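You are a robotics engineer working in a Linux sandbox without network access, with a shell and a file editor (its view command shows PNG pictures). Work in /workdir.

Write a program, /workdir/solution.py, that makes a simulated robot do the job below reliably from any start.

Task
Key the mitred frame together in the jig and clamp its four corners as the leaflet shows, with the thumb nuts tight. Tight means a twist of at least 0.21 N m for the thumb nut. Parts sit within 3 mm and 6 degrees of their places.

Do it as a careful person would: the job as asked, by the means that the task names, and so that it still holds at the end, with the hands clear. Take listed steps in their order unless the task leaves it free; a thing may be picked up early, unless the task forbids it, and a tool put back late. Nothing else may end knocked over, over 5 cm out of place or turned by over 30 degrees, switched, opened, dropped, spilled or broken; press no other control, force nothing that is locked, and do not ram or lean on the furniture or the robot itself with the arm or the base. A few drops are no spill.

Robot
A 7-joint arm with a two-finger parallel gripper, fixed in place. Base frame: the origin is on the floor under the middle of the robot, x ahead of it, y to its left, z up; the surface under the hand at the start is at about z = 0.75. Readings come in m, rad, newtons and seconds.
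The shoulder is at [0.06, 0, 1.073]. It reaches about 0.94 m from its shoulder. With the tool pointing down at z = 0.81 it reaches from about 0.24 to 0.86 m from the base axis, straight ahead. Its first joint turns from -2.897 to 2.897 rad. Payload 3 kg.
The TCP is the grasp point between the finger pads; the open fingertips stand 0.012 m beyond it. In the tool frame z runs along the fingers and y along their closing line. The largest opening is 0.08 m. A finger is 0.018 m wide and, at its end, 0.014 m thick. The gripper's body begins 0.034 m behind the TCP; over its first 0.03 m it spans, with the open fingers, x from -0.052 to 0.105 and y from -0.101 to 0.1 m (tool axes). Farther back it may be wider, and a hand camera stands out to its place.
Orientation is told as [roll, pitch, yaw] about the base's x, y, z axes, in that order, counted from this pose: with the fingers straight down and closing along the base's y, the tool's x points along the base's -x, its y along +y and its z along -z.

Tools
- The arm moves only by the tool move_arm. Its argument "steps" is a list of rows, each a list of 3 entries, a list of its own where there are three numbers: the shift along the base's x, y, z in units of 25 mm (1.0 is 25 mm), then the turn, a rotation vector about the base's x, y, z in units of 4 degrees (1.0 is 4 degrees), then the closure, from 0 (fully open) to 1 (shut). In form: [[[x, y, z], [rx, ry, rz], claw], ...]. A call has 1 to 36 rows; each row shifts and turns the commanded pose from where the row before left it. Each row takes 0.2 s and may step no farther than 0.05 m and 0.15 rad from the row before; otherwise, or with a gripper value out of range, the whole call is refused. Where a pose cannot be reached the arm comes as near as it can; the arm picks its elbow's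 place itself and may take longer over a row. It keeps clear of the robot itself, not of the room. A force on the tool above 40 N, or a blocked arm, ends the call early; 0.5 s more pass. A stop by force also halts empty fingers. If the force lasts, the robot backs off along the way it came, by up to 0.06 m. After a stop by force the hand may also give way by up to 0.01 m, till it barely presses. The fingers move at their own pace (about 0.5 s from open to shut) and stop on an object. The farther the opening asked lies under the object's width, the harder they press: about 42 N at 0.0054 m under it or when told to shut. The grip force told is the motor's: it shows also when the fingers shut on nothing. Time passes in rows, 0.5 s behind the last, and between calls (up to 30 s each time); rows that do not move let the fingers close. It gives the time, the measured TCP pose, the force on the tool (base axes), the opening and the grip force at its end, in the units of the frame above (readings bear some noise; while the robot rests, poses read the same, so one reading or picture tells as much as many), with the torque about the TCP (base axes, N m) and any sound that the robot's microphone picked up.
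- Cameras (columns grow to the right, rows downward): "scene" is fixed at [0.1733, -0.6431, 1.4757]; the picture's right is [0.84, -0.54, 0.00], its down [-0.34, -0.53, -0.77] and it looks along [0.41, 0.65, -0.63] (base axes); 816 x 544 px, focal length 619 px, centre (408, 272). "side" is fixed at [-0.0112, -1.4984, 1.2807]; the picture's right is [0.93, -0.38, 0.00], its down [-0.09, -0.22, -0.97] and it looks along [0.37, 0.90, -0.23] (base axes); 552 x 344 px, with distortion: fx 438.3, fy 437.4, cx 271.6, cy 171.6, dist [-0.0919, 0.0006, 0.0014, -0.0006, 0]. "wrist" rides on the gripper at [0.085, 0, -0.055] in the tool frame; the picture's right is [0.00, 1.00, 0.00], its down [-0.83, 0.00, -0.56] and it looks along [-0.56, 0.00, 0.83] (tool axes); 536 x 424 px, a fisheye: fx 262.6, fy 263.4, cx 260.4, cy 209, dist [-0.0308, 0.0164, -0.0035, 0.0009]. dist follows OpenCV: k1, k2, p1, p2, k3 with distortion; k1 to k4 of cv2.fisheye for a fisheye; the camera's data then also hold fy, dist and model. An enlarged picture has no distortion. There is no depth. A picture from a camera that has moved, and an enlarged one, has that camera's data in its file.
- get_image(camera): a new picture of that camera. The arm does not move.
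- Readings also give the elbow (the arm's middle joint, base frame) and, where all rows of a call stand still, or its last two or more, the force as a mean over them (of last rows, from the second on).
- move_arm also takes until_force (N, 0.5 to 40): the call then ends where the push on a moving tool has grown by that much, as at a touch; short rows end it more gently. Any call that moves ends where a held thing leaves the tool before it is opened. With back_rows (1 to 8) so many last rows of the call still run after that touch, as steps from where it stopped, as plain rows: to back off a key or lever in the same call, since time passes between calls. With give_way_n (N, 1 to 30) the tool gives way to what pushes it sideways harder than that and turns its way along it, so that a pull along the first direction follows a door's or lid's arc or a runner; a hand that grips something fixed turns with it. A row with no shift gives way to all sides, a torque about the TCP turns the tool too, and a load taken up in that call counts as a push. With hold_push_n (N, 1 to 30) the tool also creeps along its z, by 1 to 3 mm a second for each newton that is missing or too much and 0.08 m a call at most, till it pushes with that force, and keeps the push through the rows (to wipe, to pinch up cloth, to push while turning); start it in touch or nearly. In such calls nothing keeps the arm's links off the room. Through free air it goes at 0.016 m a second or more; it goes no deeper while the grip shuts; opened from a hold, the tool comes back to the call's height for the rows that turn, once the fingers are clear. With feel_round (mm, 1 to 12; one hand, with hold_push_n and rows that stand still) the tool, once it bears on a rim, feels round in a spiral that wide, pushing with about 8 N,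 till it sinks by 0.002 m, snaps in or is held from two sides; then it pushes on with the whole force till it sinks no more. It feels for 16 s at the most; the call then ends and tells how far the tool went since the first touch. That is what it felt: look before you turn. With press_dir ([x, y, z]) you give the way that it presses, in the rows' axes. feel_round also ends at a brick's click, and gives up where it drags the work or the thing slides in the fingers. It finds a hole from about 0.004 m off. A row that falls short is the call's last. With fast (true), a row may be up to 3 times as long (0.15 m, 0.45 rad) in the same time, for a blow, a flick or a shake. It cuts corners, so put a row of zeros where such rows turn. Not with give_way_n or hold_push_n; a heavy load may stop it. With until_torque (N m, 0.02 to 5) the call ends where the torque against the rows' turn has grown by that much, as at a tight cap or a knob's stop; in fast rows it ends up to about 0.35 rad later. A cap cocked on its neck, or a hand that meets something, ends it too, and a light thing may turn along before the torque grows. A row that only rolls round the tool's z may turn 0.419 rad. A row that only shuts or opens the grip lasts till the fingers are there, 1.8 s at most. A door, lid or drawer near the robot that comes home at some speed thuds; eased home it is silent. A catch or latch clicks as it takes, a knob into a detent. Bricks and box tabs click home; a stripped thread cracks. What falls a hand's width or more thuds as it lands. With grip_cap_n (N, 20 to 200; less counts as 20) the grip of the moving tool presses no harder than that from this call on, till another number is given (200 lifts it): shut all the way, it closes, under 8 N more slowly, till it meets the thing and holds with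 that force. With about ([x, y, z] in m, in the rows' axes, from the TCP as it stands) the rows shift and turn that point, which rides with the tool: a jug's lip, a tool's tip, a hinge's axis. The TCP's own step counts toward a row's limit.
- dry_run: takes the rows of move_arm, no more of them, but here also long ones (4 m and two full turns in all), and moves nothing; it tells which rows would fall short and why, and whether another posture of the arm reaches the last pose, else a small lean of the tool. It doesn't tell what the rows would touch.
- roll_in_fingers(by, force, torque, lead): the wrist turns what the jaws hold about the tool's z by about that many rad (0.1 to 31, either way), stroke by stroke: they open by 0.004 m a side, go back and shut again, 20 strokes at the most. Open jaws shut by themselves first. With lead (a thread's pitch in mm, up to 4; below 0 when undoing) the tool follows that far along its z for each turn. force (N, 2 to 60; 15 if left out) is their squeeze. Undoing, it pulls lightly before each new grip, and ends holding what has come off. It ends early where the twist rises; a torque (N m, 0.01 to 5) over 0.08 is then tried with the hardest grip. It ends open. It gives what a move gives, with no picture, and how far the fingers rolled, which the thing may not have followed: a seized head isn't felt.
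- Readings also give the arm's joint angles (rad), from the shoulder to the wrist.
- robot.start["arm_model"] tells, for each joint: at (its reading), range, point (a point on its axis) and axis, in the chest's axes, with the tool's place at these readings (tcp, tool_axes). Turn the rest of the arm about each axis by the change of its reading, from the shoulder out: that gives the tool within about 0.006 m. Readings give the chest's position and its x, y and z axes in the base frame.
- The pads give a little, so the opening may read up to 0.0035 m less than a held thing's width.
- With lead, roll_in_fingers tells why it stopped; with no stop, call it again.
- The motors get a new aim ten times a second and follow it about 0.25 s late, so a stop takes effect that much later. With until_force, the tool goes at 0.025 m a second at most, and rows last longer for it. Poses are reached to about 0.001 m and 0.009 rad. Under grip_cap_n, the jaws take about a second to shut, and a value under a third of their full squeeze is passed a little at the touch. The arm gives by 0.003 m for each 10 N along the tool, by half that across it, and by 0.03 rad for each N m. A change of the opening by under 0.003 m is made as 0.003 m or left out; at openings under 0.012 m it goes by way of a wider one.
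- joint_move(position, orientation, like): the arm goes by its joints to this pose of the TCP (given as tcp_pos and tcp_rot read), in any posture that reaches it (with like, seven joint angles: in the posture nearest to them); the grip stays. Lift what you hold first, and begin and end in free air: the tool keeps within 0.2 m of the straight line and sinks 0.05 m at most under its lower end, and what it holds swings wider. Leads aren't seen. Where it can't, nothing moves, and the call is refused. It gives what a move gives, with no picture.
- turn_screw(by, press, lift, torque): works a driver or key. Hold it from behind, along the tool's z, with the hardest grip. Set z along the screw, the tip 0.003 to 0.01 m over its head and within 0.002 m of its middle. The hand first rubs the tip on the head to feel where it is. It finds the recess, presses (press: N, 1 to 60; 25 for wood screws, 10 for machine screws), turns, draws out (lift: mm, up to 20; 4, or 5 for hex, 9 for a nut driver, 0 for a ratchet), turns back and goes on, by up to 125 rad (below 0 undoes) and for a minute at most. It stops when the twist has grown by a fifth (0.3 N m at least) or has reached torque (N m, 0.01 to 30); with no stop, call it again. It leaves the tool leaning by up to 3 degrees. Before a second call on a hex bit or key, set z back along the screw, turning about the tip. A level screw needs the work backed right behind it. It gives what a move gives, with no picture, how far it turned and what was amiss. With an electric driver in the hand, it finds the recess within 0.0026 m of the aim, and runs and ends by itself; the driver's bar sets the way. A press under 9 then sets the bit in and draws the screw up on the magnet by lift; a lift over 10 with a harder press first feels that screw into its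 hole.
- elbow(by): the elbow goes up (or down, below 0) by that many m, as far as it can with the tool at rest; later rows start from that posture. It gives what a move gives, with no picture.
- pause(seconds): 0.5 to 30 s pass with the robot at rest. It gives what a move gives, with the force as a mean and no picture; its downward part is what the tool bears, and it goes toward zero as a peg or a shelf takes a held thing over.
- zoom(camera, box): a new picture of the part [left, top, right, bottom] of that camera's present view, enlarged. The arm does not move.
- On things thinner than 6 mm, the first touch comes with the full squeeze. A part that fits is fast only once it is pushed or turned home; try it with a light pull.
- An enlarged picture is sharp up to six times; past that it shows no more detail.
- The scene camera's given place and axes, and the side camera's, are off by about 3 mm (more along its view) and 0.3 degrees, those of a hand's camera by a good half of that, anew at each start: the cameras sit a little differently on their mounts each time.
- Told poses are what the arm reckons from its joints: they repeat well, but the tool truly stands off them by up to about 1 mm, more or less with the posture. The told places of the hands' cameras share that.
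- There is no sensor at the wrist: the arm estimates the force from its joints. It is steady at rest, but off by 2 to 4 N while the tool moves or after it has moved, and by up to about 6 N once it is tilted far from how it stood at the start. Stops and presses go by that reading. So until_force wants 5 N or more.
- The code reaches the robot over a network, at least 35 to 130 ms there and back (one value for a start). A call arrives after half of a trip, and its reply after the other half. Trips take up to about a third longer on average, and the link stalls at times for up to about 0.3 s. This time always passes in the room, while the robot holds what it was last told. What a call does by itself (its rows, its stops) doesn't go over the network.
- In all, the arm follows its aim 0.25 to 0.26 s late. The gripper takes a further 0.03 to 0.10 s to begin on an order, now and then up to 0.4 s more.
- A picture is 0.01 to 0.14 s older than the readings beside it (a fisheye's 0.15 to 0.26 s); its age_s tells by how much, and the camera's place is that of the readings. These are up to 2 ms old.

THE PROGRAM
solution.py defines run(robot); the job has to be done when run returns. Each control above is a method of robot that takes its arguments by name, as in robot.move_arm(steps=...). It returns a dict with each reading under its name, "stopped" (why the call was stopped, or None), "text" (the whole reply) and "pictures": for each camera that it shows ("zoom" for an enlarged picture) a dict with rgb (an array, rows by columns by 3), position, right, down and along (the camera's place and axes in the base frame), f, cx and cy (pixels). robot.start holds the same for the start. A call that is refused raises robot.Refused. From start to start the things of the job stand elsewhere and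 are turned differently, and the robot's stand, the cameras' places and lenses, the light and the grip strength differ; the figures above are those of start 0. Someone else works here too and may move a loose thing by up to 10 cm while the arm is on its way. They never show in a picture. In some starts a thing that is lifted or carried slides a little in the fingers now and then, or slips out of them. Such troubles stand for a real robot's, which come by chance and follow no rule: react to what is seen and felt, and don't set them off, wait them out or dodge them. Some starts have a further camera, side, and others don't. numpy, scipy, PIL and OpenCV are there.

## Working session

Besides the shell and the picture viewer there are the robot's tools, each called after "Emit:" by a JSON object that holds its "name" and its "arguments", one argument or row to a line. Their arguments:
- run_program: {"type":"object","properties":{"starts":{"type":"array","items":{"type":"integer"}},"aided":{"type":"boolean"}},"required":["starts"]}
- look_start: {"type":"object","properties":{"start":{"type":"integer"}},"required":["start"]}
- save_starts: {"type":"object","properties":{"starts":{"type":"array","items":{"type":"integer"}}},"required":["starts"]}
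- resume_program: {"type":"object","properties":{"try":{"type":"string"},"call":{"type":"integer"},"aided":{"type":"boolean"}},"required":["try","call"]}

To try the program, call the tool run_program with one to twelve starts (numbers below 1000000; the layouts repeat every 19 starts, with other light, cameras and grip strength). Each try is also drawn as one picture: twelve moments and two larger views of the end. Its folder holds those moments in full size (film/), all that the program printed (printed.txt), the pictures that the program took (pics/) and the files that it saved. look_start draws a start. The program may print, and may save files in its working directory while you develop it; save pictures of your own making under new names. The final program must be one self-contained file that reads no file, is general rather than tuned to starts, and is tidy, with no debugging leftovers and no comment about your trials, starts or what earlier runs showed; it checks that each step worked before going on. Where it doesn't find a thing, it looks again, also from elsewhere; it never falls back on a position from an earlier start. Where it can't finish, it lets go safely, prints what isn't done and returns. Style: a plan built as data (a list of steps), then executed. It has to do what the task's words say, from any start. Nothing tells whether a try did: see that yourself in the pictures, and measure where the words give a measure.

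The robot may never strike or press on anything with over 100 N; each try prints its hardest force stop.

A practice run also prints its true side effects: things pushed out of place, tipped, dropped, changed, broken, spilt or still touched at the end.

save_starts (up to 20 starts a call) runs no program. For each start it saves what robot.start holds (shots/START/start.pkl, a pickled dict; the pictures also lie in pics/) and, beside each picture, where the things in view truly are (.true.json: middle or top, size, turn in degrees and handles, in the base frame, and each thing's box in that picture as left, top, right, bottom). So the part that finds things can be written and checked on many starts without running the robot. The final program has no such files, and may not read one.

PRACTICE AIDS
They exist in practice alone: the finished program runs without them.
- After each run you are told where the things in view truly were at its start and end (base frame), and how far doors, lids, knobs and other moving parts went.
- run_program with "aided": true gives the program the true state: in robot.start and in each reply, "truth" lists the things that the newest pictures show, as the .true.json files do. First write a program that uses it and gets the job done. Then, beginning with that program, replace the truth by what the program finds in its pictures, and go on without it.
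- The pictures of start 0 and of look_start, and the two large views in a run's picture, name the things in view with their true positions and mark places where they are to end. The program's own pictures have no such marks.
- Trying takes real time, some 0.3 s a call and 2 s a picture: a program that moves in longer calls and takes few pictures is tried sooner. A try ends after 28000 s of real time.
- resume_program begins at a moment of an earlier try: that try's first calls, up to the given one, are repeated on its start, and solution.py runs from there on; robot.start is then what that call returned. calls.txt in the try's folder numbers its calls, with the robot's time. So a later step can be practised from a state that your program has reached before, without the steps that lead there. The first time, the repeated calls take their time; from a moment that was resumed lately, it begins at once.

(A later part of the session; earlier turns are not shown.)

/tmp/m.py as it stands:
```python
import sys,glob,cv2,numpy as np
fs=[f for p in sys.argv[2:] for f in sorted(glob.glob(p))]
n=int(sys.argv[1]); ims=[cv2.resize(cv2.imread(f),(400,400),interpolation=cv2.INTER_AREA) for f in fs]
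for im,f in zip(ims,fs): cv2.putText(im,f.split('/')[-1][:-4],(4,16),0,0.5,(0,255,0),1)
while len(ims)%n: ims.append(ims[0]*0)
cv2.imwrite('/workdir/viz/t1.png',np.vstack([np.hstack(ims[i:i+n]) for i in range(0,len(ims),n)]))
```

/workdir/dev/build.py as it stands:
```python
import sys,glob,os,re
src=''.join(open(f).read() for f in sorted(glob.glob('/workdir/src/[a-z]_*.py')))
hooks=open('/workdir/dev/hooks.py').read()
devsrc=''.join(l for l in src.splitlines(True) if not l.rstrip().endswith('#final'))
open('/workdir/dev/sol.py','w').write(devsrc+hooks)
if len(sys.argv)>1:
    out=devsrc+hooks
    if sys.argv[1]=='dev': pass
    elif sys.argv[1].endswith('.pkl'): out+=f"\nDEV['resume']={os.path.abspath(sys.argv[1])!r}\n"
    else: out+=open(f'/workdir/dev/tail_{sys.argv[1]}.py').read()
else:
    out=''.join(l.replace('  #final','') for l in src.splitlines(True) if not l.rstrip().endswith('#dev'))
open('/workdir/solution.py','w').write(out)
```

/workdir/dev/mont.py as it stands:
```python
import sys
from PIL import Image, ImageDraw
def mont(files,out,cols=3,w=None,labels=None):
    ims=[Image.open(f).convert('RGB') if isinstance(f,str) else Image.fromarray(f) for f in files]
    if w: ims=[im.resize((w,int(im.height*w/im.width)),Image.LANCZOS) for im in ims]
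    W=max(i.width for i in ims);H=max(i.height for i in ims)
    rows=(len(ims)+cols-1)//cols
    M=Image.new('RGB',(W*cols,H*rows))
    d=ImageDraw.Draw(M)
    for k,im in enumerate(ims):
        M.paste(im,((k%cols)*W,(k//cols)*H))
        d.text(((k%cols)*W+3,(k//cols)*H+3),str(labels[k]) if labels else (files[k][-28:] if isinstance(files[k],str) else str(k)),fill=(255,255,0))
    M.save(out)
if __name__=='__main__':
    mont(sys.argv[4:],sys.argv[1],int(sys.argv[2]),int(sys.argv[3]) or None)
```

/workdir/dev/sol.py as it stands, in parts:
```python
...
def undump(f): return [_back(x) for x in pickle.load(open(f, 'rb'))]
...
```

```bash
cd /workdir && cat src/g_worker.py
```

```text
# --------------------------------------------------------------------------- doing the job

SURVEY = ((0.72, 0), (0.72, -0.35), (0.42, -0.35), (0.38, 0), (0.42, 0.37), (0.64, 0.37))
SURVEY_HEIGHT = TABLE + 0.29
LEAD = 1.25 * MM / (2 * np.pi)      # of the studs' thread, for each radian
THREAD = 7.5 * MM                   # how far a nut runs down once its thread has caught
TWIST = 0.35                        # N m; tight means 0.21, and the rest allows for the wrist's rough reading


class Worker:
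    def __init__(self, robot):
        self.arm, self.bench = Arm(robot), Bench()
        self.eyes = Eyes(self.arm, self.bench)
        self.held = None        # the part in the hand, with its pose in the hand's axes
        self.goes = 0           # how often it may yet be tried in its place without a new grip
        self.unfound = 0        # how many things the last survey did not find
        self.begun = False      # whether the hand has been at any part

    # ---- getting about

    def mind_load(self):
        if self.held and (self.arm.opening < 6 * MM or "left the tool" in (self.arm.reading["stopped"] or "")):
            name, self.held = self.held.kind.name, None
            raise Setback(f"the {name} slipped out of the fingers")

    def go(self, *goals):
        arm = self.arm
        arrived = arm.move(*goals)
        self.mind_load()
        if not arrived:
            raise Setback(f"a move ended early ({arm.reading['stopped']})")
        if np.linalg.norm((arm.hand - goals[-1])[:3, 3]) > 8 * MM:
            log('short', arm.hand[:3, 3], goals[-1][:3, 3], yaw_and_lean(goals[-1]), reach_left(goals[-1]), np.array(arm.reading['joint angles']), str(arm.reading.get('out of reach, approached as far as the arm can'))[:90], quiet=False)  #dev
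            arm.goal = arm.hand
            raise Setback("the arm fell short of its goal")

    def travel(self, goal):
        """Goes to a pose that is clear of everything, over or round what is in the way."""
        arm, obstacles = self.arm, self.bench.obstacles()
        loads = [(np.eye(4), hand_boxes(arm.opening if self.held else FULL_OPENING))]
        if self.held:
            loads.append((self.held.pose, self.held.kind.shape.extents[None]))
        if arm.wound_up:
            ahead = bearing(arm.goal[:3, 3]) / 2
            aloft = hand_pose((0.6 * np.cos(ahead), 0.6 * np.sin(ahead), SURVEY_HEIGHT), ahead + roll_of(arm.goal) / 2)
            self.go(*plan_way(arm.goal, aloft, loads, obstacles))
            arm.unwind()
        self.go(*plan_way(arm.goal, goal, loads, obstacles))

    def come_down(self, hand, what):
        """Lowers the open fingers round something."""
        self.begun = True
        if not self.arm.feel_to(hand, 7):
            log('met', (self.arm.hand - hand)[:3, 3] * 1e3)  #dev
            self.go(raised(self.arm.goal, 0.05))
            raise Setback(f"the fingers met something on the way down to the {what}")

    # ---- getting to know the table

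    def find_jig(self):
        """Finds the jig, and learns from it how the hand's camera sits on its mount."""
        arm = self.arm
        jig = self.eyes.spot_jig()
        for x, y in SURVEY:
            if jig is None:
                self.go(at_height(arm.goal, SURVEY_HEIGHT), hand_pose((x, y, SURVEY_HEIGHT), 0))
                jig = self.eyes.spot_jig()
        if jig is None:
            raise Setback("the jig is nowhere to be seen")
        views = []
        for yaw in np.array([180, 90, -90, 0]) * DEG:
            self.go(hand_pose(jig[:3, 3] + UP * 0.17, yaw + bearing(jig[:3, 3])))
            views.append(arm.look())
        jig, error = calibrate(views, jig)
        log('cal', jig[:3, 3], yaw_of(jig), error[:3, 3] * 1e3, support_of(views, [(JIG, jig)]))  #dev
        if support_of(views, [(JIG, jig)]) < 0.4:
            raise Setback("the pictures of the jig do not agree")
        self.bench.jig, arm.camera_error = jig, arm.camera_error @ error

    def survey(self):
        """Looks over the table until everything is accounted for: first from over the hand, then from elsewhere."""
        arm, bench, start = self.arm, self.bench, self.arm.goal
        arm.set_opening(FULL_OPENING)
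        lookouts = [hand_pose((x, y + bench.jig[1, 3], SURVEY_HEIGHT), 0) for x, y in SURVEY]
        if self.begun:
            here = drawn_in(hand_pose([*start[:2, 3], SURVEY_HEIGHT], 0))
            lookouts = [here, *sorted(lookouts, key=lambda lookout: np.linalg.norm(lookout - here))]
        examined = []
        for change in (np.eye(4), flat(0, 0, 0.07, -1.2), flat(0, 0, 0.07, 1.2)):
            oddities = []
            for lookout in (lookout @ change for lookout in lookouts):
                if bench.missing() and ease_of(lookout) > 0:
                    self.travel(lookout)
                    oddities += self.eyes.take_stock()
                    self.clear_doubts()
            oddities.sort(key=lambda oddity: np.linalg.norm(oddity[0] - start[:3, 3]) - 40 * min(oddity[2], 12 * MM))
            if bench.missing(): log('oddities', [(*s[:2].round(3), c, round(d * 1e3)) for s, c, d in oddities])  #dev
            limit = len(examined) + 4
            for spot, colour, _ in oddities:
                kinds = [kind for kind in KINDS if kind in bench.lacking() and kind.colour == colour]
                if kinds and len(examined) < limit and all(np.linalg.norm(spot - old) > 0.025 for old in examined):
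                    examined.append(spot)
                    self.examine(spot, kinds)
        self.unfound = bench.missing()
        log('survey', [len(bench.stock(k)) for k in KINDS], 'missing', self.unfound, 'jig', bench.jig[:2, 3], 'leaflet', bench.leaflet is not None and (bench.leaflet[:2, 3], yaw_of(bench.leaflet)), quiet=not self.unfound)  #dev

    def clear_doubts(self):
        """Examines the parts that have turned up since the work began, for they may have tumbled."""
        bench = self.bench
        for part in [part for part in bench.loose if part.doubtful]:
            part.doubtful = False
            if self.begun:
                bench.loose.remove(part)
                self.examine(part.middle, [kind for kind in KINDS if kind.colour == part.kind.colour
                                           and kind in [part.kind, *bench.lacking()]])

    def examine(self, spot, kinds):
        """Looks at a spot from three sides for a part that has tipped over or lies on something."""
        size = max(kind.shape.radius for kind in kinds)
        tops, views = [], []
        self.arm.set_opening(FULL_OPENING)
        for roll in np.array([-75, 45, 165]) * DEG:
            hand = vantage(hand_pose(spot + UP * (0.08 + size), bearing(spot) + roll), self.bench.obstacles())
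            if hand is not None:
                self.travel(hand)
                tops.append(self.eyes.from_above())
                views.append(self.arm.zoom([spot, spot + UP * 0.025], size + 0.03))
        dump('stray', [top.source for top in tops], self.eyes.table_colour, views, spot, [KINDS.index(k) for k in kinds], self.bench)  #dev
        part = make_out(tops, views, spot, kinds, self.bench)
        if part:
            self.bench.loose.append(part)

    # ---- picking up and putting down

    def working_grip(self, slot, parts):
        """The best grip on one of the parts with which it can go straight into the slot; None if there is none."""
        bench, grips = self.bench, []
        for part in parts:
            if part.kind is slot.kind and bench.stands(part):
                obstacles, place = bench.obstacles(but=part), bench.jig @ slot.place
                grips.append(best_grip(working_grips(part), obstacles,
                                       lambda grip: best_place(slot.kind, place, grip.hold, obstacles)[0]))
        return max(filter(None, grips), key=lambda grip: grip.merit, default=None)

    def carrying_grip(self, parts):
        """The best grip on one of the parts with which it can be moved elsewhere; None if there is none."""
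        grips = [best_grip(rough_grips(part), self.bench.obstacles(but=part)) for part in parts]
        return max(filter(None, grips), key=lambda grip: grip.merit, default=None)

    def pick(self, grip, choose_again):
        """Takes hold of a part after a close look at it and at what is round it."""
        arm, part, name = self.arm, grip.part, grip.part.kind.name
        arm.set_opening(grip.opening)
        self.travel(raised(grip.hand, 0.055))
        self.eyes.take_stock(near=0.26)
        if part not in self.bench.loose or not self.eyes.pin_down(part):
            raise Setback(f"the {name} is not where it was")
        before, grip = grip, choose_again()
        if grip is None:
            raise Setback(f"the {name} cannot be gripped as it lies")
        arm.set_opening(grip.opening)
        if abs(grip.hold - before.hold).max() > 1e-3:
            self.travel(raised(grip.hand, 0.055))
        part.tried += (grip.hold,)
        self.go(raised(grip.hand, 0.03))
        if not self.eyes.still_there(part, arm.look()):
            raise Setback(f"the {name} is not where it was")
        self.go(raised(grip.hand, 0.03))
        self.come_down(grip.hand, name)
        pose = inverse(arm.hand) @ grip.hand @ inverse(grip.hold)
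        arm.grip(0)
        log('picked', name, part.middle, 'up', part.pose[2, :3], 'lean', yaw_and_lean(grip.hand)[1], 'askew', np.array(grip.askew), 'reach', reach_left(grip.hand), 'w', arm.opening * 1e3, grip.width * 1e3, 'open', grip.opening * 1e3, 'err', (arm.hand - grip.hand)[:3, 3] * 1e3, arm.reading['contact_force'], arm.reading['gripper_force'])  #dev
        self.bench.loose.remove(part)
        if not grip.width - 6 * MM < arm.opening < grip.breadth + 4 * MM:
            self.let_go()
            raise Setback(f"the fingers missed the {name}")
        self.held, self.goes = Part(part.kind, pose), 0

    def put_down(self):
        """Sets the held part on a free spot within easy reach, as nearly upright as its grip allows."""
        arm, kind, hold = self.arm, self.held.kind, inverse(self.held.pose)
        pose = free_spot(self.bench, kind, hold, arm.opening, arm.goal)
        if pose is None:
            raise Setback(f"there is no room to put the {kind.name} down")
        self.travel(raised(pose @ hold, 0.035))
        arm.feel_to(raised(pose @ hold, -6 * MM))
        log('put down', kind.name, pose[:3, 3], 'up', pose[2, :3], 'lean', yaw_and_lean(pose @ hold)[1], (arm.hand - pose @ hold)[2, 3] * 1e3)  #dev
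        self.let_go()
        self.examine(carry(pose, kind.shape.middle), [kind])

    def let_go(self):
        """Opens the fingers a little, draws them out along their length and lifts the hand."""
        self.held = None
        self.arm.grip(self.arm.opening + 8 * MM)
        clear = self.arm.goal @ frame((0, 0, -0.035))
        self.go(clear, raised(clear, 0.025))

    def fetch(self, slot):
        """Gets a part for the slot into the hand.

        What lies on the jig comes first. A part that cannot be gripped upright is moved, or else a neighbour is."""
        bench = self.bench
        for _ in range(6):
            self.clear_doubts()
            self.unfound = min(self.unfound, bench.missing())
            if bench.missing() > self.unfound or not bench.stock(slot.kind):
                self.survey()
            for parts in ([part for part in bench.loose if bench.over_plate(part.middle)], bench.stock(slot.kind)):
                grip = self.working_grip(slot, parts)
                if grip:
                    self.pick(grip, lambda: self.working_grip(slot, [grip.part]))
                    self.goes = 2
                    dev_picked(self, slot)  #dev
                    return
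                grip = self.carrying_grip(parts) or self.carrying_grip(bench.neighbours(parts))
                if grip:
                    break
            if grip is None:
                break
            self.pick(grip, lambda: self.carrying_grip([grip.part]))
            self.put_down()
        raise Setback(f"no {slot.kind.name} " + ("can be gripped" if bench.stock(slot.kind) else "is to be seen"))

    def take(self, slot):
        """Has a part for the slot in the hand. One that is held already is kept if it is worth another go."""
        if self.held:
            self.eyes.find_held(self.arm.look(), self.held)
            if self.held.support < 0.5 or not self.goes:
                self.put_down()
        if not self.held:
            self.fetch(slot)
        self.goes -= 1

    # ---- fitting

    def sight(self, place, jig, doubt):
        """Where the held part and the jig are, from the same pictures; gives (hand, part, jig)."""
        arm, bench, shape = self.arm, self.bench, self.held.kind.shape
        place = jig @ place
        views = [arm.look()]
        if shape.radius < 0.05:
            views.append(arm.zoom([carry(at, shape.corners) for at in (arm.hand @ self.held.pose, place)], 12 * MM))
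        pose = self.eyes.find_held(views[-1], self.held)
        marks = [(JIG, jig), *((slot.kind.shape, jig @ at) for slot, at in bench.fitted.items())]
        hiders = [(shape, pose), (STUDS, jig)]
        shift, seen = fit(views, marks, place, leeway(1.5, 1.5, 0.4, 0.03, 0.03, 0.3) * doubt, hiders)
        log(' sight', 'jig %.2f' % seen, mv(shift, place))  #dev
        snap(views[-1], [(shape, pose)] + [(s, shift @ p) for s, p in marks], 'sight', hiders[1:])  #dev
        return views[0].hand, pose, shift @ jig

    def line_up(self, slot, place):
        """Brings the held part from high above to just over its place; gives the hand's height with the part home."""
        corners, jig = slot.kind.shape.corners, self.bench.jig
        for share, doubt in ((1, 1), (1, 0.1), (0.7, 0.03), (0.5, 0.03), (0.5, 0.03), (0, 0.03)):
            hand, pose, jig = self.sight(place, jig, doubt)
            if self.held.support < 0.5:
                raise Setback(f"it is not clear how the {slot.kind.name} sits in the fingers")
            over, pivot = raised(jig @ place, slot.rim + 5 * MM), frame(pose[:3, 3])
            move = np.r_[(over - pose)[:3, 3], turn_between(pose, over)]
            if np.linalg.norm(move[3:5]) < 0.5 * DEG:
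                move[3:5] = 0
            shifts = carry(nudge(pivot, move) @ pose, corners) - carry(pose, corners)
            miss = np.linalg.norm(shifts[:, :2], axis=1).max()
            log('  miss', miss * 1e3, move * 1e3)  #dev
            if (miss * share < slot.play and abs(move[2]) < 3 * MM) or not share:
                return hand[2, 3] - (pose - jig @ place)[2, 3]
            self.go(nudge(pivot, move * share) @ hand)

    def lower(self, slot, home):
        """Lets the held part down into its place, feeling round for the way in wherever it stops short."""
        arm = self.arm
        arm.feel_to(raised(arm.goal, home - 4 * MM - arm.hand[2, 3]))
        self.mind_load()
        log(' lowered', slot.name, (arm.hand[2, 3] - home) * 1e3, arm.reading['contact_force'], bool(arm.reading['stopped']))  #dev
        before = np.inf
        while home + slot.short < arm.hand[2, 3] < before - 1.5 * MM:
            before = arm.hand[2, 3]
            arm.run([], rest=2, hold_push_n=10, feel_round=3)
            arm.goal = arm.hand
            self.mind_load()
            log(' felt', slot.name, (arm.hand[2, 3] - home) * 1e3, arm.reading['text'].split('chest axes')[-1][50:].replace('\n', ' '))  #dev
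        if arm.hand[2, 3] > home + slot.short:
            self.give_up(slot, f"the {slot.kind.name} does not go into its place")

    def give_up(self, slot, why):
        """Lifts the held part off its place again."""
        self.go(raised(self.arm.goal, slot.rim + 10 * MM))
        raise Setback(why)

    def place(self, slot, place):
        """Sets the held part in its place, which is given in the jig's axes."""
        self.travel(raised(self.bench.jig @ place, slot.rim + 50 * MM) @ inverse(self.held.pose))
        self.lower(slot, self.line_up(slot, place))

    def confirm(self, slot):
        """Sees, if need be from two more sides, that a fitted part sits as it should."""
        bench = self.bench
        over = carry(bench.jig, slot.place[:3, 3]) + UP * 0.1
        for roll in (None, 0, 120 * DEG):
            hand = None if roll is None else vantage(hand_pose(over, bearing(over) + roll), bench.obstacles())
            if hand is not None:
                self.travel(hand)
            if self.eyes.in_place(slot):
                return
        del bench.fitted[slot]
        raise Setback(f"the {slot.kind.name} does not sit in its place")

    def fit_part(self, slot):
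        bench = self.bench
        if slot not in bench.fitted:
            self.take(slot)
            _, pose = best_place(slot.kind, bench.jig @ slot.place, inverse(self.held.pose), bench.obstacles())
            place = inverse(bench.jig) @ pose
            self.place(slot, place)
            bench.fitted[slot] = place
            self.let_go()
        self.confirm(slot)

    def fit_nut(self, slot):
        bench = self.bench
        if slot not in bench.fitted:
            self.take(slot)
        stud = carry(bench.jig @ slot.place, NUT.grip_at)
        yaw, stroke = free_stroke(stud, bench.obstacles(but=slot))
        if slot not in bench.fitted:
            place = flat(*slot.place[:3, 3], yaw_of(hand_pose(STILL, yaw) @ self.held.pose) - yaw_of(bench.jig))
            self.place(slot, place)
            self.start_thread(slot, stroke)
            bench.fitted[slot] = raised(place, THREAD - stroke * LEAD)
            self.let_go()
        self.run_down(slot, hand_pose(stud, yaw), stroke)
        self.confirm(slot)

    def start_thread(self, slot, stroke):
        """Turns the held nut under a light push, and tries with a light pull whether its thread has caught."""
        arm = self.arm
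        arm.roll(-stroke, 12 * DEG, hold_push_n=6)
        arm.goal = before = arm.hand
        arm.run(between(before, raised(before, 9 * MM), 1.5 * MM, ease=False), rest=2, until_force=15)
        self.mind_load()
        log(' pulled', (arm.hand - before)[2, 3] * 1e3, arm.reading['contact_force'], bool(arm.reading['stopped']))  #dev
        if arm.hand[2, 3] - before[2, 3] > 1.5 * MM:
            self.give_up(slot, "the nut's thread did not catch")

    def run_down(self, slot, home, stroke):
        """Screws a nut down its stud, stroke by stroke, until it is tight. Each stroke starts over home."""
        arm, fitted = self.arm, self.bench.fitted

        def height():
            return (fitted[slot] - slot.place)[2, 3]

        if DEV.get('skip_run'): return  #dev
        arm.set_opening(NUT.width + 20 * MM)
        self.travel(raised(home, 0.045))
        home = shifted(home, self.eyes.centre_on(slot))
        self.go(raised(home, 0.035))
        self.come_down(raised(home, height()), NUT.name)
        tight = False
        while not tight and height() > -3 * MM:
            arm.grip(0)
            log(' stroke', height() * 1e3, (arm.hand - home)[:3, 3] * 1e3, arm.opening * 1e3, arm.reading['contact_force'])  #dev
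            if abs(arm.opening - NUT.width) > 6 * MM:
                del fitted[slot]
                self.let_go()
                raise Setback("the nut has come off its stud")
            fitted[slot] = raised(fitted[slot], -stroke * LEAD)
            if height() > 0.7 * MM:
                arm.roll(-stroke)
            else:
                tight = self.tighten(stroke)
            arm.grip(NUT.width + 20 * MM)
            if not tight:
                arm.roll(yaw_and_lean(home)[0] - yaw_and_lean(arm.goal)[0])
                self.go(raised(home, max(0, height())))
        fitted[slot] = raised(fitted[slot], -height())
        self.go(raised(arm.goal, 0.06))
        if not tight:
            raise Setback("the nut does not get tight")

    def tighten(self, stroke):
        """A slow stroke that ends where the nut takes the twist; tells whether it did.

        It has taken it too once its lobes begin to prise the fingers apart, which takes more than that twist."""
        arm = self.arm
        end = yaw_and_lean(arm.goal)[0] - stroke
        twists, snug, wary = [0, 0], arm.opening, 0
        while (left := yaw_and_lean(arm.goal)[0] - end) > DEG:
            if wary:
                arm.roll(-min(left, 3 * DEG))
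                wary -= 1
            elif not arm.roll(-min(left, 16 * DEG), 4 * DEG, until_torque=0.3):
                wary = 5
            twists.append(arm.twist)
            snug = min(snug, arm.opening)
            if wary or arm.twist > 0.2: log('  twist', arm.twist, left / DEG, arm.opening * 1e3, arm.reading['contact_force'], bool(arm.reading['stopped']))  #dev
            if np.mean(twists[-3:]) > TWIST or arm.twist > 2 * TWIST or arm.opening > snug + 0.5 * MM:
                log('tight', np.array(twists[-4:]), (arm.opening - snug) * 1e3)  #dev
                return True
            if arm.twist > 0.25:
                wary = max(wary, 2)
        return False

    def withdraw(self):
        """Ends with an open hand, well above the table."""
        if self.held:
            self.put_down()
        self.arm.grip(min(FULL_OPENING, self.arm.opening + 8 * MM))
        if self.bench.jig is not None:
            self.travel(hand_pose(self.bench.jig[:3, 3] + [-0.05, 0, 0.2], 0))
        self.arm.grip(FULL_OPENING)
        self.arm.look()  #dev
```

```bash
cd /workdir && cat dev/hooks.py && cat dev/tail_drops.py && cat dev/off.py && cat dev/t_stray.py && python3 dev/build.py && grep -n "log(\|DEV\|snap(\|dump(" solution.py | head
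```

```text
import os, time, pickle
DEV = dict(n=0, arm=None, file=None, t0=time.time(), snaps=True)
def _f(a):
    if isinstance(a, np.ndarray): return np.array2string(a, precision=4 if abs(a).max(initial=0) < 1.2 else 2, suppress_small=True, separator=',', max_line_width=200).replace(' ', '')
    if isinstance(a, (float, np.floating)): return '%.3f' % a
    return str(a).replace('np.float64', '')
def log(*a, quiet=True):
    t = DEV['arm'].reading['time_s'] if DEV['arm'] else 0
    line = '%6.1f ' % t + ' '.join(_f(x) for x in a)
    if DEV['file'] is None: DEV['file'] = open('log.txt', 'w') if 'runs' in os.getcwd() or DEV['arm'] else open('/tmp/log.txt', 'w')
    DEV['file'].write(line + '\n'); DEV['file'].flush()
    if not quiet: print(line)
def snap(v, bodies, name, hiders=()):
    if not DEV['snaps'] or not DEV['arm']: return
    k = 1 if v.fisheye is None else 2
    img = cv2.resize(v.rgb, None, fx=k, fy=k, interpolation=cv2.INTER_CUBIC)
    for i, b in enumerate(bodies):
        pts, _, o = v.edges(*b, [*hiders, *bodies[:i], *bodies[i + 1:]], most=2000)
        if not len(pts): continue
        for p, oo in zip(v.project(pts) * k, o):
            cv2.circle(img, (int((p[0] - .5) * 16), int((p[1] - .5) * 16)), 12, (0, 255, 255) if oo else (255, 0, 255), -1, cv2.LINE_AA, 4)
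    os.makedirs('snaps', exist_ok=True); DEV['n'] += 1
    cv2.imwrite('snaps/%03d_%05d_%s.jpg' % (DEV['n'], DEV['arm'].reading['time_s'], name), img[..., ::-1], [1, 85])
def _plain(a):
    if isinstance(a, View): return ('view', a.rgb, a.pose, a.focal, a.centre, a.fisheye, a.hand, a.opening)
    if isinstance(a, Bench): return ('bench', a.jig, a.leaflet, [(KINDS.index(p.kind), p.pose, p.support) for p in a.loose], [(s.name, p) for s, p in a.fitted.items()])
    if isinstance(a, list): return [_plain(x) for x in a]
    return a
def _back(a):
    if isinstance(a, tuple) and len(a) and isinstance(a[0], str):
        if a[0] == 'view': return View(*a[1:])
        b = Bench(); b.jig, b.leaflet = a[1:3]; b.loose = [Part(KINDS[k], p, s) for k, p, s in a[3]]
        b.fitted = {next(s for s in SLOTS if s.name == n): p for n, p in a[4]}
        return b
    if isinstance(a, list): return [_back(x) for x in a]
    return a
def dump(name, *a):
    if not DEV['arm'] or not DEV.get('dump'): return
    os.makedirs('dumps', exist_ok=True); DEV['d'] = DEV.get('d', 0) + 1
    pickle.dump([_plain(x) for x in a], open('dumps/%03d_%s.pkl' % (DEV['d'], name), 'wb'))
def undump(f): return [_back(x) for x in pickle.load(open(f, 'rb'))]
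def mv(motion, pivot):
    m = inverse(pivot) @ motion @ pivot
    return '[%.2f %.2f %.2f|%.1f %.1f %.1f]' % (*m[:3, 3] * 1e3, *Rotation.from_matrix(m[:3, :3]).as_rotvec() * 1e3)
class Counted:
    def __init__(self, robot): self._r = robot; self.start = robot.start; self.Refused = robot.Refused; self.calls = 0
    def __getattr__(self, name):
        f = getattr(self._r, name)
        def g(**k):
            if DEV['arm'] and DEV['arm'].reading['time_s'] > DEV.get('limit', 2600): raise Setback('dev time limit')
            self.calls += 1
            return f(**k)
        return g
def checkpoint(w, step=None):
    a = w.arm; os.makedirs('ck', exist_ok=True)
    pickle.dump((_plain(w.bench), a.lens, a.camera_error, a.offset, a.goal, a.closure, a.reading, w.eyes.table_colour,
                 w.held and (KINDS.index(w.held.kind), w.held.pose), a.robot.calls, PLAN.index(step) if step in PLAN else 99), open('ck/%d.pkl' % a.robot.calls, 'wb'))
    log('checkpoint', a.robot.calls, step and step.name, 'real', time.time() - DEV['t0'])
def restore(robot, f):
    b, lens, ce, off, goal, cl, reading, tc, held, calls, DEV['first'] = pickle.load(open(f, 'rb'))
    robot.start = dict(reading, pictures={'wrist': lens}); robot.calls = calls
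    w = Worker(robot); a = w.arm
    w.bench.__dict__.update(_back(b).__dict__)
    a.camera_error, a.offset, a.goal, a.closure, w.eyes.table_colour = ce, off, goal, cl, tc
    w.held = held and Part(KINDS[held[0]], held[1])
    return w
def dev_worker(robot):
    DEV['dump'] = True
    w = restore(Counted(robot), DEV['resume']) if DEV.get('resume') else Worker(Counted(robot))
    DEV['arm'] = w.arm
    return w, DEV.get('first', 0)
def dev_picked(w, slot):
    """Practice drops, at random."""
    if not DEV.get('drop_p'): return
    a = w.arm
    rng = DEV.setdefault('rng', np.random.default_rng(int(abs(w.bench.jig[1, 3]) * 1e6) + DEV.get('seed', 0)))
    if slot in DEV.setdefault('dropped', []): return
    DEV['dropped'].append(slot)
    if rng.random() > DEV['drop_p'].get(slot.kind.name, 0): return
    if rng.random() < DEV.get('on_jig', 0.6): at = carry(w.bench.jig, [rng.uniform(-0.16, 0.1), rng.uniform(-0.18, 0.18), 0])
    else: at = a.goal[:3, 3] + 0.4 * rng.random() * (w.bench.jig[:3, 3] - a.goal[:3, 3])
    lean = rng.uniform(-25, 50) * (rng.random() < DEV.get('lean_p', 0.5)) * (0.2 if slot.kind.shape.radius > 0.05 else 1)
    hand = hand_pose(at, bearing(at) + np.clip(roll_of(a.goal), -1, 2.5)) @ frame(axes=turn((0, lean * DEG, 0)))
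    box = w.held.kind.shape.extents[None]
    hand = raised(hand, TABLE + 0.052 - lowest(hand @ w.held.pose, box))
    heading = rng.uniform(0, 6.28)
    d = np.array([np.cos(heading), np.sin(heading), 0]) * 0.035
    ob = w.bench.obstacles()
    while min(min(gap(ob, shifted(hand, k * d) @ w.held.pose, box), room_for(ob, shifted(hand, k * d), 0.08)) for k in np.arange(-2, 1.1, 0.25)) < 0.012:
        hand = shifted(hand, [-0.001, 0, 0.005])
    if min(ease_of(shifted(hand, k * d)) for k in (-2, 1)) < 0.3: return
    w.travel(shifted(hand, -2 * d))
    row = lambda c: [(d / 0.025).tolist(), STILL, c]
    a.call(a.robot.move_arm, steps=[row(1), row(0.1), row(0.1), [STILL, STILL, 0.1], [[0, 0, 1], STILL, 0.1], [STILL, STILL, 1], [STILL, STILL, 1], [STILL, STILL, 1]])
    log('DROPPED', w.held.kind.name, 'lean', lean, 'jig axes', carry(inverse(w.bench.jig), hand[:3, 3]))
    w.mind_load()

import json
DEV.update(json.load(open('/workdir/dev/conf.json')))
import sys,glob,time,json
sys.path.insert(0,'/workdir/dev')
from sol import *
from common import load_pic,load_start
from mont import mont
from PIL import Image
np.set_printoptions(precision=3,suppress=True,linewidth=160)
def lv(path,err=np.eye(4),opening=0.08):
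    p=load_pic(path)
    told=frame(p['position'],np.array([p['right'],p['down'],p['along']]).T)
    told[:3,:3]=Rotation.from_matrix(told[:3,:3]).as_matrix()
    v=View(p['rgb'],told@err,(p['f'],p.get('fy',p['f'])),(p['cx'],p['cy']),p['dist'] if p.get('model')=='fisheye' else None,told@inverse(MOUNT),opening)
    v.told=told;v.path=path
    return v
def draw(v,bodies,k=1,hiders=(),colour=(0,255,255),img=None):
    if img is None: img=cv2.resize(v.rgb,None,fx=k,fy=k,interpolation=cv2.INTER_CUBIC)
    for i,b in enumerate(bodies):
        pts,_,o=v.edges(*b,[*hiders,*bodies[:i],*bodies[i+1:]],most=2000)
        if not len(pts):continue
        for p,oo in zip(v.project(pts)*k,o):
            cv2.circle(img,(int((p[0]-.5)*16),int((p[1]-.5)*16)),10,colour if oo else (255,0,255),-1,cv2.LINE_AA,4)
    return img
def masks(t):
    img=t.rgb.copy()//2
    for n,c in dict(red=(255,0,0),orange=(255,160,0),green=(0,255,0),white=(255,255,255),dark=(0,120,255)).items():
        img[t.colours[n]]=c
    img[~t.valid]//=3
    return img
NAMES={'long mitred moulding':LONG,'short mitred moulding':SHORT,'butterfly key':KEY,'corner hold-down':HOLD_DOWN,'thumb nut':NUT}
def truth(s):
    out=[]
    for t in load_start(s%19)[1]:
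        k=NAMES.get(t['name'])
        if k: out.append(Part(k,flat(*t['centre'][:2],0.75,t['yaw']*DEG)@frame(-k.shape.middle*[1,1,0])))
    return out
def match(kind,pose,tr):
    c=carry(pose,kind.shape.middle)
    return any(p.kind is kind and np.linalg.norm((p.middle-c)[:2])<0.007 and abs(wrap(yaw_of(p.pose)-yaw_of(pose),kind.period))<8*DEG for p in tr)
import sol
def bench_at(f):
    return sol._back(pickle.load(open(f,'rb'))[0])
from off import *
import sol
sol.log=lambda *a,**k: None
for f in [f for p in sys.argv[1:] for f in sorted(glob.glob('/workdir/runs/'+p+'*stray.pkl'))]:
    src,tc,views,spot,ks,bench=undump(f)
    tops=[TopView(v,tc) for v in src]
    out=[]
    sol.log=lambda *a,**k: out.append(' '.join(sol._f(x) for x in a))
    t=time.time(); make_out(tops,views,spot,[KINDS[k] for k in ks],bench)
    print(f.split('/')[-3],f.split('/')[-1][:3],'%.0fs'%(time.time()-t),' '.join(out).replace('make out',''),flush=True)
670:        self.logs = np.log(self.smooth + 8)
```

Emit:
{"name": "run_program", "arguments": {
  "starts": [6]
}}

```text
start 6: the program ran to its end; ended at 1184 s after 755 calls; force stops 0; side effects: none; picture: runs/023_start6/film.png
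truly, at the start (base frame, m): long mitred moulding middle [0.719, 0.279, 0.759], turned -179.0 degrees; short mitred moulding middle [0.627, 0.572, 0.759], turned -3.0 degrees; long mitred moulding middle [0.578, 0.368, 0.759], turned -14.0 degrees; short mitred moulding middle [0.755, 0.494, 0.759], turned -2.0 degrees; butterfly key middle [0.662, -0.298, 0.764], turned 176.0 degrees; corner hold-down middle [0.592, -0.302, 0.765], turned -32.0 degrees; butterfly key middle [0.774, -0.162, 0.764], turned 18.0 degrees; corner hold-down middle [0.654, -0.407, 0.765], turned -121.0 degrees; butterfly key middle [0.665, -0.173, 0.764], turned -106.0 degrees; corner hold-down middle [0.73, -0.328, 0.765], turned -94.0 degrees; butterfly key middle [0.706, -0.175, 0.764], turned -17.0 degrees; corner hold-down middle [0.553, -0.201, 0.765], turned -163.0 degrees; thumb nut middle [0.403, -0.215, 0.759], turned -141.0 degrees; thumb nut middle [0.765, -0.43, 0.759], turned 50.0 degrees; thumb nut middle [0.43, -0.05, 0.759], turned -74.0 degrees; thumb nut middle [0.496, -0.294, 0.759], turned -153.0 degrees
truly, at the end (base frame, m): long mitred moulding middle [0.737, 0.051, 0.777], turned 90.0 degrees; short mitred moulding middle [0.665, 0.152, 0.777], turned -180.0 degrees; long mitred moulding middle [0.593, 0.049, 0.777], turned -90.0 degrees; short mitred moulding middle [0.664, -0.052, 0.777], turned 0.0 degrees; butterfly key middle [0.592, -0.053, 0.782], turned -44.0 degrees; corner hold-down middle [0.565, 0.179, 0.783], turned -46.0 degrees; butterfly key middle [0.737, 0.153, 0.782], turned 135.0 degrees; corner hold-down middle [0.764, -0.079, 0.783], turned 135.0 degrees; butterfly key middle [0.736, -0.052, 0.782], turned -135.0 degrees; corner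 hold-down middle [0.764, 0.179, 0.783], turned -135.0 degrees; butterfly key middle [0.593, 0.152, 0.782], turned -134.0 degrees; corner hold-down middle [0.566, -0.079, 0.783], turned 45.0 degrees; thumb nut middle [0.559, 0.186, 0.807], turned 57.0 degrees; thumb nut middle [0.559, -0.086, 0.807], turned -158.0 degrees; thumb nut middle [0.771, 0.186, 0.807], turned 108.0 degrees; thumb nut middle [0.771, -0.086, 0.807], turned -45.0 degrees
Done.
```

View /workdir/runs/023_start6/film.png

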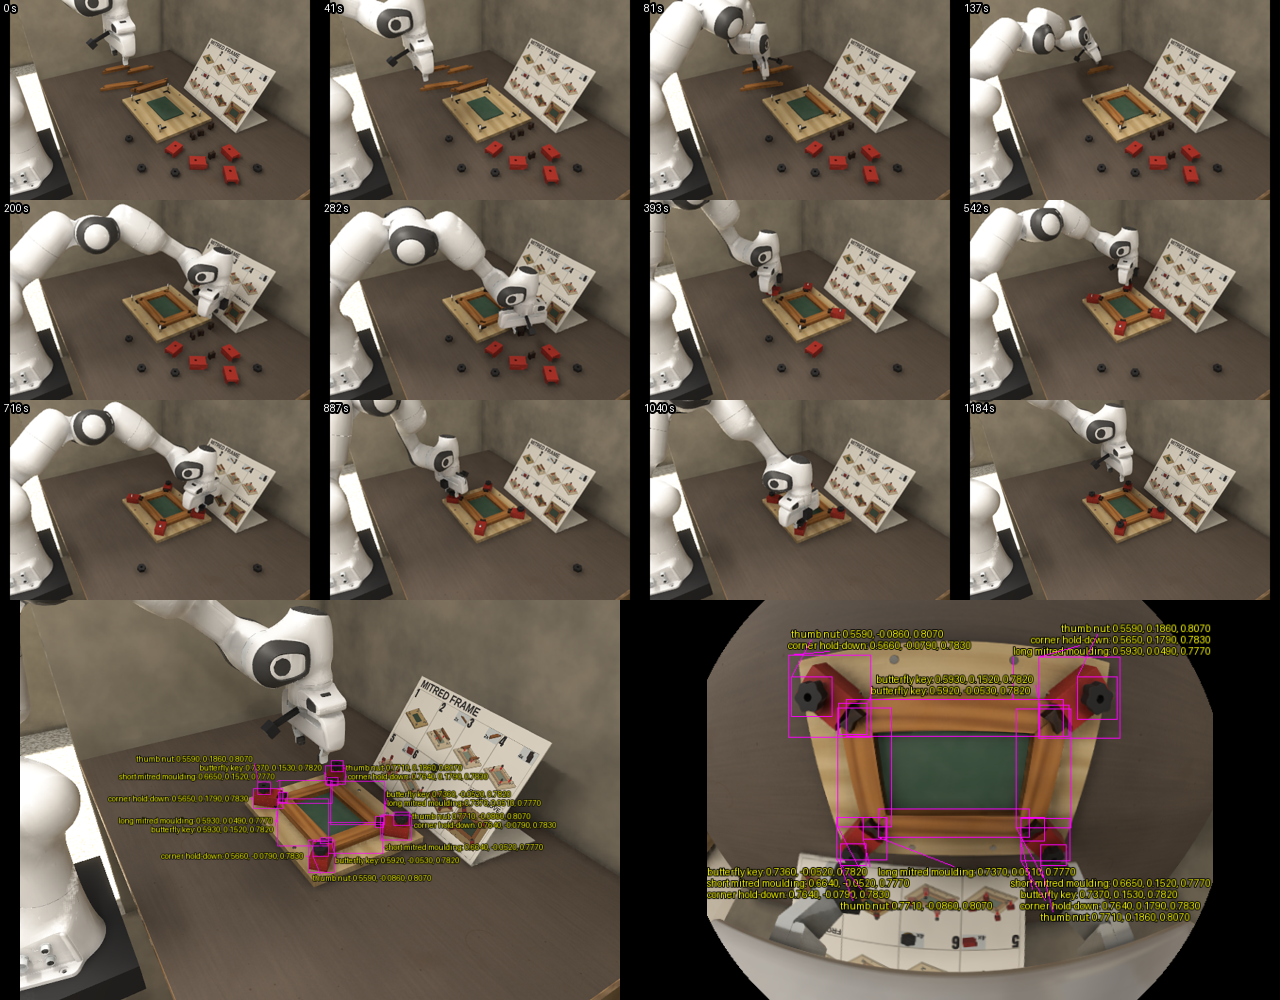

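```bash
cd /workdir && cp solution.py /tmp/fallback_023.py && cp -r src /tmp/src_bak4 && ls runs/023_start6 && ls runs/022_start8/dumps | tail -20 && dev/lg 022_start8 1600 2400 200 'patch|still|held|sight|miss|centre' | head -70
```

```text
calls.txt
film
film.png
pics
printed.txt
solution.py
018_stray.pkl
019_stray.pkl
020_stray.pkl
021_stray.pkl
022_stray.pkl
023_stray.pkl
024_stray.pkl
025_stray.pkl
026_stray.pkl
027_stray.pkl
028_stray.pkl
029_stray.pkl
030_stray.pkl
031_stray.pkl
032_stray.pkl
033_stray.pkl
034_stray.pkl
035_stray.pkl
036_stray.pkl
037_stray.pkl
1616.5 unwound [-1.23,0.02,1.23,2.15,-0.02,0.99,-1.43] [-0.96,0.01,0.96,2.15,-0.01,0.99,-1.43]
1619.4 pin thumb nut 0.950 [0.56 0.35 -0.00|-0.0 -0.0 -7.0]
1627.4 picked thumb nut [0.6483,-0.0039,0.7841] up [-0.0017,-0.0024,-1.] lean [0.4773,0.2153,-0.] askew [-0.001,0.0021,-0.] reach 0.161 w 26.600 28.943 open 40.972 err [-0.2257,-0.6256,0.1304] [0.1, 0
1638.0 put down thumb nut [0.6126,-0.1996,0.7689] up [0.9803,0.1095,-0.1643] lean [0.8651,0.1882,-0.] -1.243
1654.2   standing [(0.19)]
1654.2 make out thumb nut 0.218 [0.6058,-0.1913,0.7607] up [-0.1476,-0.1165,0.9822]
1686.0 oddities [((0.605), (-0.187), 'dark', 14), ((0.61), (-0.18), 'dark', 14), ((0.617), (-0.191), 'dark', 8), ((0.597), (-0.195), 'dark', 6), ((0.606), (-0.188), 'dark', 6), ((0.706), (-0.135), 'da
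1691.9 unwound [-0.62,0.05,1.11,2.12,-0.06,1.,0.52] [0.05,0.03,0.43,2.12,-0.01,0.99,0.48]
1706.6   standing [(0.18)]
1706.6 make out thumb nut 0.206 [0.6062,-0.1916,0.7615] up [0.2219,-0.1196,0.9677]
1730.0   standing [(0.16)]
1730.0 make out thumb nut 0.775 [0.6967,-0.1604,0.7597] up [-0.0002,0.002,1.]
1730.0 survey [0, 0, 0, 0, 3] missing 0 jig [0.6659,0.0494] leaflet (array([0.87521828, 0.07318638]), (-0.04167920438407182))
1743.3 pin thumb nut 0.973 [0.68 -0.18 0.00|0.0 0.0 -3.4]
1750.1 picked thumb nut [0.6974,-0.1609,0.7594] up [0.,0.,1.] lean [0.,-0.,0.] askew [0,0,0] reach 0.141 w 27.400 28.000 open 40.000 err [0.2348,-0.5719,0.0578] [-0.8, 0.1, 1.0] 25.100
1759.6  held 0.95 thumb nut [-0.06 0.53 -0.36|0.0 1.6 4.8] w 27.400
1759.6  sight jig 0.65 [0.22 -0.03 -0.01|-0.3 -0.3 2.6]
1759.6   miss 1.842 [-1.47,0.69,-46.74,0.,0.,13.85]
1761.8  held 1.00 thumb nut [-0.01 0.50 -0.39|-0.4 1.9 6.6] w 27.400
1761.8  sight jig 0.64 [-0.24 -0.16 0.02|-0.0 -0.0 -0.9]
1761.8   miss 0.453 [-0.12,0.41,-0.21,7.04,8.75,-2.2]
1763.7  held 1.00 thumb nut [0.02 0.53 -0.41|-0.1 2.7 7.1] w 27.400
1763.7  sight jig 0.58 [0.06 -0.04 0.01|-0.0 0.0 -0.0]
1763.7   miss 0.537 [-0.26,-0.44,-0.32,0.,0.,-1.62]
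1765.8  lowered far right thumb nut 7.923 [-0.7, -1.5, 1.7] True
1773.0  pulled 0.000 [6.0, -3.9, -6.2] False
1776.1  check far right thumb nut jig 0.64 part 0.94 [0.53 0.17 -0.00|-0.0 -0.0 -5.1]
1776.1 checkpoint 1006 screw on the near left thumb nut real 1520.106
1779.3 gone thumb nut [0.6967,-0.1604,0.7594] 0.000 1.414 0.151
1779.3 SETBACK screw on the near left thumb nut the thumb nut is not where it was
1806.2 oddities [((0.611), (-0.181), 'dark', 14), ((0.606), (-0.187), 'dark', 13), ((0.617), (-0.189), 'dark', 10), ((0.609), (-0.186), 'dark', 8), ((0.616), (-0.186), 'dark', 6), ((0.597), (-0.192), 
1822.3   standing [(0.14)]
1822.3 make out thumb nut 0.246 [0.604,-0.193,0.761] up [-0.5674,-0.1623,0.8073]
1846.6   standing [(0.07)]
1846.6 make out thumb nut 0.461 [0.7723,-0.0274,0.808] up [-0.8185,0.4947,0.2921]
1869.8   standing [(0.07)]
1869.8 make out thumb nut 0.173 [0.7011,-0.0204,0.7973] up [-0.7568,0.3672,0.5407]
1895.0   standing [(0.21)]
1895.0 make out thumb nut 0.286 [0.6049,-0.1918,0.7614] up [-0.5188,0.0854,0.8506]
1929.5 unwound [-1.32,-0.45,1.55,2.11,0.51,1.09,-0.62] [0.2,0.01,0.15,2.14,-0.01,0.99,-0.25]
1932.8 oddities [((0.61), (-0.195), 'dark', 11), ((0.617), (-0.189), 'dark', 8), ((0.617), (-0.183), 'dark', 6), ((0.615), (-0.147), 'dark', 6), ((0.595), (-0.203), 'dark', 6), ((0.669), (-0.028), 'da
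1949.5   standing [(0.07)]
1949.5 make out thumb nut 0.292 [0.6057,-0.1938,0.7634] up [-0.7689,0.4496,0.4546]
1973.4   standing [(0.03)]
1973.4 make out thumb nut 0.195 [0.7285,-0.0336,0.8177] up [-0.3237,0.5181,0.7917]
1998.3   standing [(0.1)]
1998.3 make out thumb nut 0.319 [0.8183,-0.032,0.7508] up [-0.6747,0.7011,0.2308]
2024.3   standing [(0.09)]
2024.3 make out thumb nut 0.093 [1.0657,-0.1202,0.7587] up [0.0342,-0.0288,0.999]
2051.5 oddities [((0.611), (-0.183), 'dark', 13), ((0.609), (-0.178), 'dark', 12), ((0.603), (-0.187), 'dark', 14), ((0.603), (-0.189), 'dark', 7), ((0.821), (-0.1), 'dark', 6), ((0.783), (-0.06), 'da
2067.6   standing [(0.21)]
2067.6 make out thumb nut 0.284 [0.7915,-0.0566,0.7905] up [-0.7618,0.6056,0.2299]
2091.5   standing [(0.07)]
2091.5 make out thumb nut 0.208 [0.6572,0.2346,0.7658] up [-0.9434,-0.0177,0.3312]
2104.4 unwound [-0.92,0.03,1.15,2.14,-0.03,0.99,-1.4] [-0.61,0.02,0.84,2.14,-0.02,0.99,-1.41]
2121.2   standing [(0.11)]
2121.2 make out thumb nut 0.505 [0.8116,-0.0192,0.765] up [-0.8931,0.4424,0.0811]
2121.2 survey [0, 0, 0, 0, 2] missing 0 jig [0.6659,0.0494] leaflet (array([0.87521828, 0.07318638]), (-0.04167920438407182))
2132.4 pin thumb nut 0.990 [-0.05 0.15 0.00|0.0 0.0 -2.7]
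2138.5 picked thumb nut [0.7633,-0.368,0.7594] up [0.,0.,1.] lean [0.,-0.,0.] askew [0,0,0] reach 0.006 w 27.400 28.000 open 40.000 err [-0.1083,-0.2029,-0.3323] [-0.8, -0.2, 0.1] 25.400
2146.1  held 0.94 thumb nut [-0.13 0.23 -0.14|0.4 1.1 -0.6] w 27.400
2146.1  sight jig 0.68 [0.48 0.39 0.11|0.2 -0.0 -0.0]
2146.1   miss 1.391 [-0.91,-1.04,-44.87,0.,0.,-0.7]
2148.4  held 0.95 thumb nut [-0.03 0.21 -0.21|0.6 1.4 0.3] w 27.400
2148.4  sight jig 0.71 [0.24 0.00 0.02|0.0 0.0 0.0]
2148.4   miss 0.260 [-0.0412,-0.2525,-0.0022,0.,0.,0.298]
2150.5  lowered near left thumb nut 7.702 [-0.7, 0.5, 2.5] True
2157.5  pulled 0.000 [-1.0, 0.6, 1.5] True
2159.8  check near left thumb nut jig 0.72 part 0.91 [0.09 -0.61 0.00|0.0 -0.0 -8.7]
2159.8 checkpoint 1189 screw on the near right thumb nut real 1809.720
```

```bash
cd /workdir && ls runs/022_start8/snaps | grep -E "_0(1654|1706|2121|0356)" ; python3 /tmp/m.py 3 'runs/022_start8/snaps/*_01654_*' 'runs/022_start8/snaps/*_02121_*'
```

```text
047_00356_stray_0.30.jpg
048_00356_stray_0.30.jpg
049_00356_stray_0.30.jpg
173_01654_stray_0.22.jpg
174_01654_stray_0.22.jpg
175_01654_stray_0.22.jpg
176_01706_stray_0.21.jpg
177_01706_stray_0.21.jpg
178_01706_stray_0.21.jpg
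217_02121_stray_0.50.jpg
218_02121_stray_0.50.jpg
219_02121_stray_0.50.jpg
```

View /workdir/viz/t1.png

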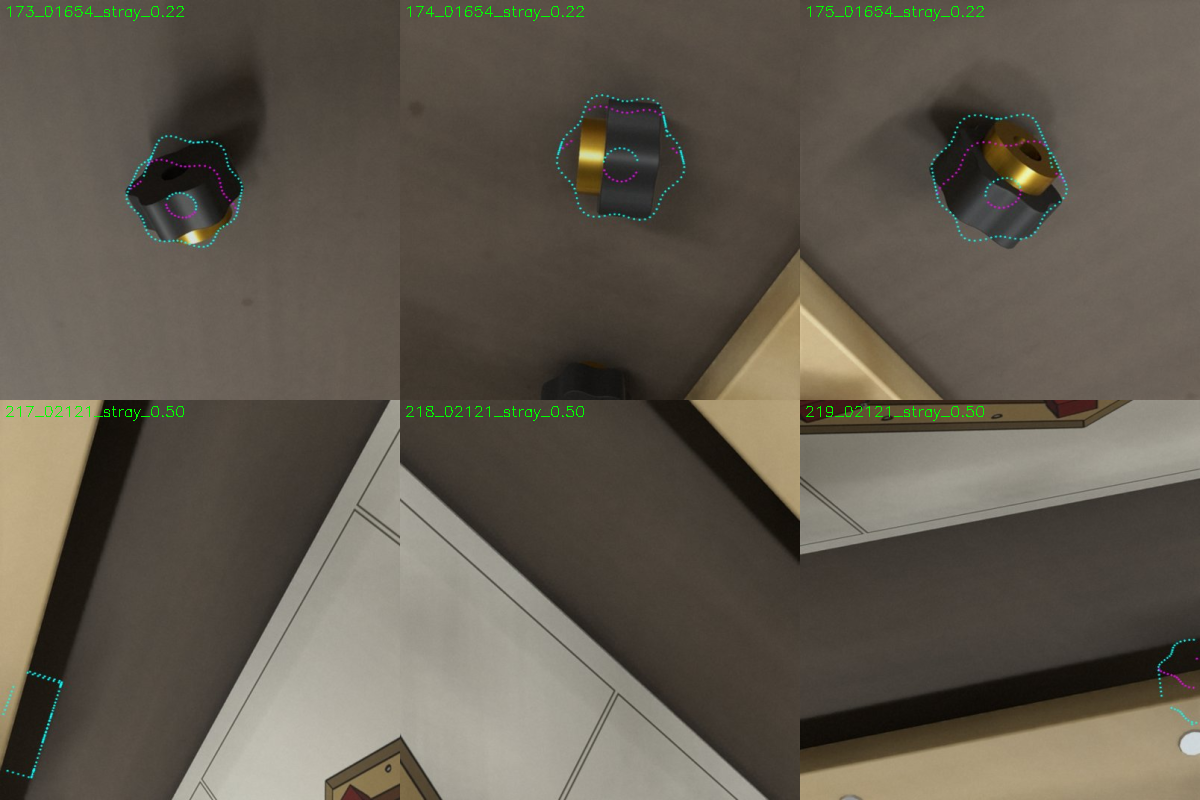

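```bash
cd /workdir && python3 dev/build.py dev && cat > /tmp/t5.py <<'EOF'
from off import *
import sol
for f in sorted(glob.glob('/workdir/runs/022_start8/dumps/*stray.pkl')):
    src,tc,views,spot,ks,bench=undump(f)
    print(f[-13:],spot,ks)
EOF
dev/py /tmp/t5.py | tail -24
```

```text
014_stray.pkl [ 0.61  -0.191  0.766] [2]
015_stray.pkl [ 0.61  -0.191  0.767] [2]
016_stray.pkl [ 0.58  -0.191  0.766] [2]
017_stray.pkl [ 0.552 -0.113  0.765] [3]
018_stray.pkl [ 0.55  -0.221  0.765] [3]
019_stray.pkl [ 0.578 -0.296  0.765] [3]
020_stray.pkl [ 0.58  -0.281  0.788] [3]
021_stray.pkl [ 0.61  -0.281  0.769] [3]
022_stray.pkl [ 0.697 -0.161  0.759] [4]
023_stray.pkl [ 0.661 -0.005  0.765] [4]
024_stray.pkl [ 0.61  -0.191  0.767] [4]
025_stray.pkl [ 0.605 -0.187  0.765] [4]
026_stray.pkl [ 0.706 -0.135  0.765] [4]
027_stray.pkl [ 0.611 -0.181  0.765] [4]
028_stray.pkl [ 0.713 -0.017  0.765] [4]
029_stray.pkl [ 0.65  -0.028  0.765] [4]
030_stray.pkl [ 0.592 -0.2    0.765] [4]
031_stray.pkl [ 0.615 -0.147  0.765] [4]
032_stray.pkl [ 0.676 -0.028  0.765] [4]
033_stray.pkl [ 0.776 -0.044  0.765] [4]
034_stray.pkl [ 1.056 -0.104  0.765] [4]
035_stray.pkl [ 0.821 -0.1    0.765] [4]
036_stray.pkl [0.606 0.237 0.765] [4]
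037_stray.pkl [0.849 0.039 0.765] [4]
```

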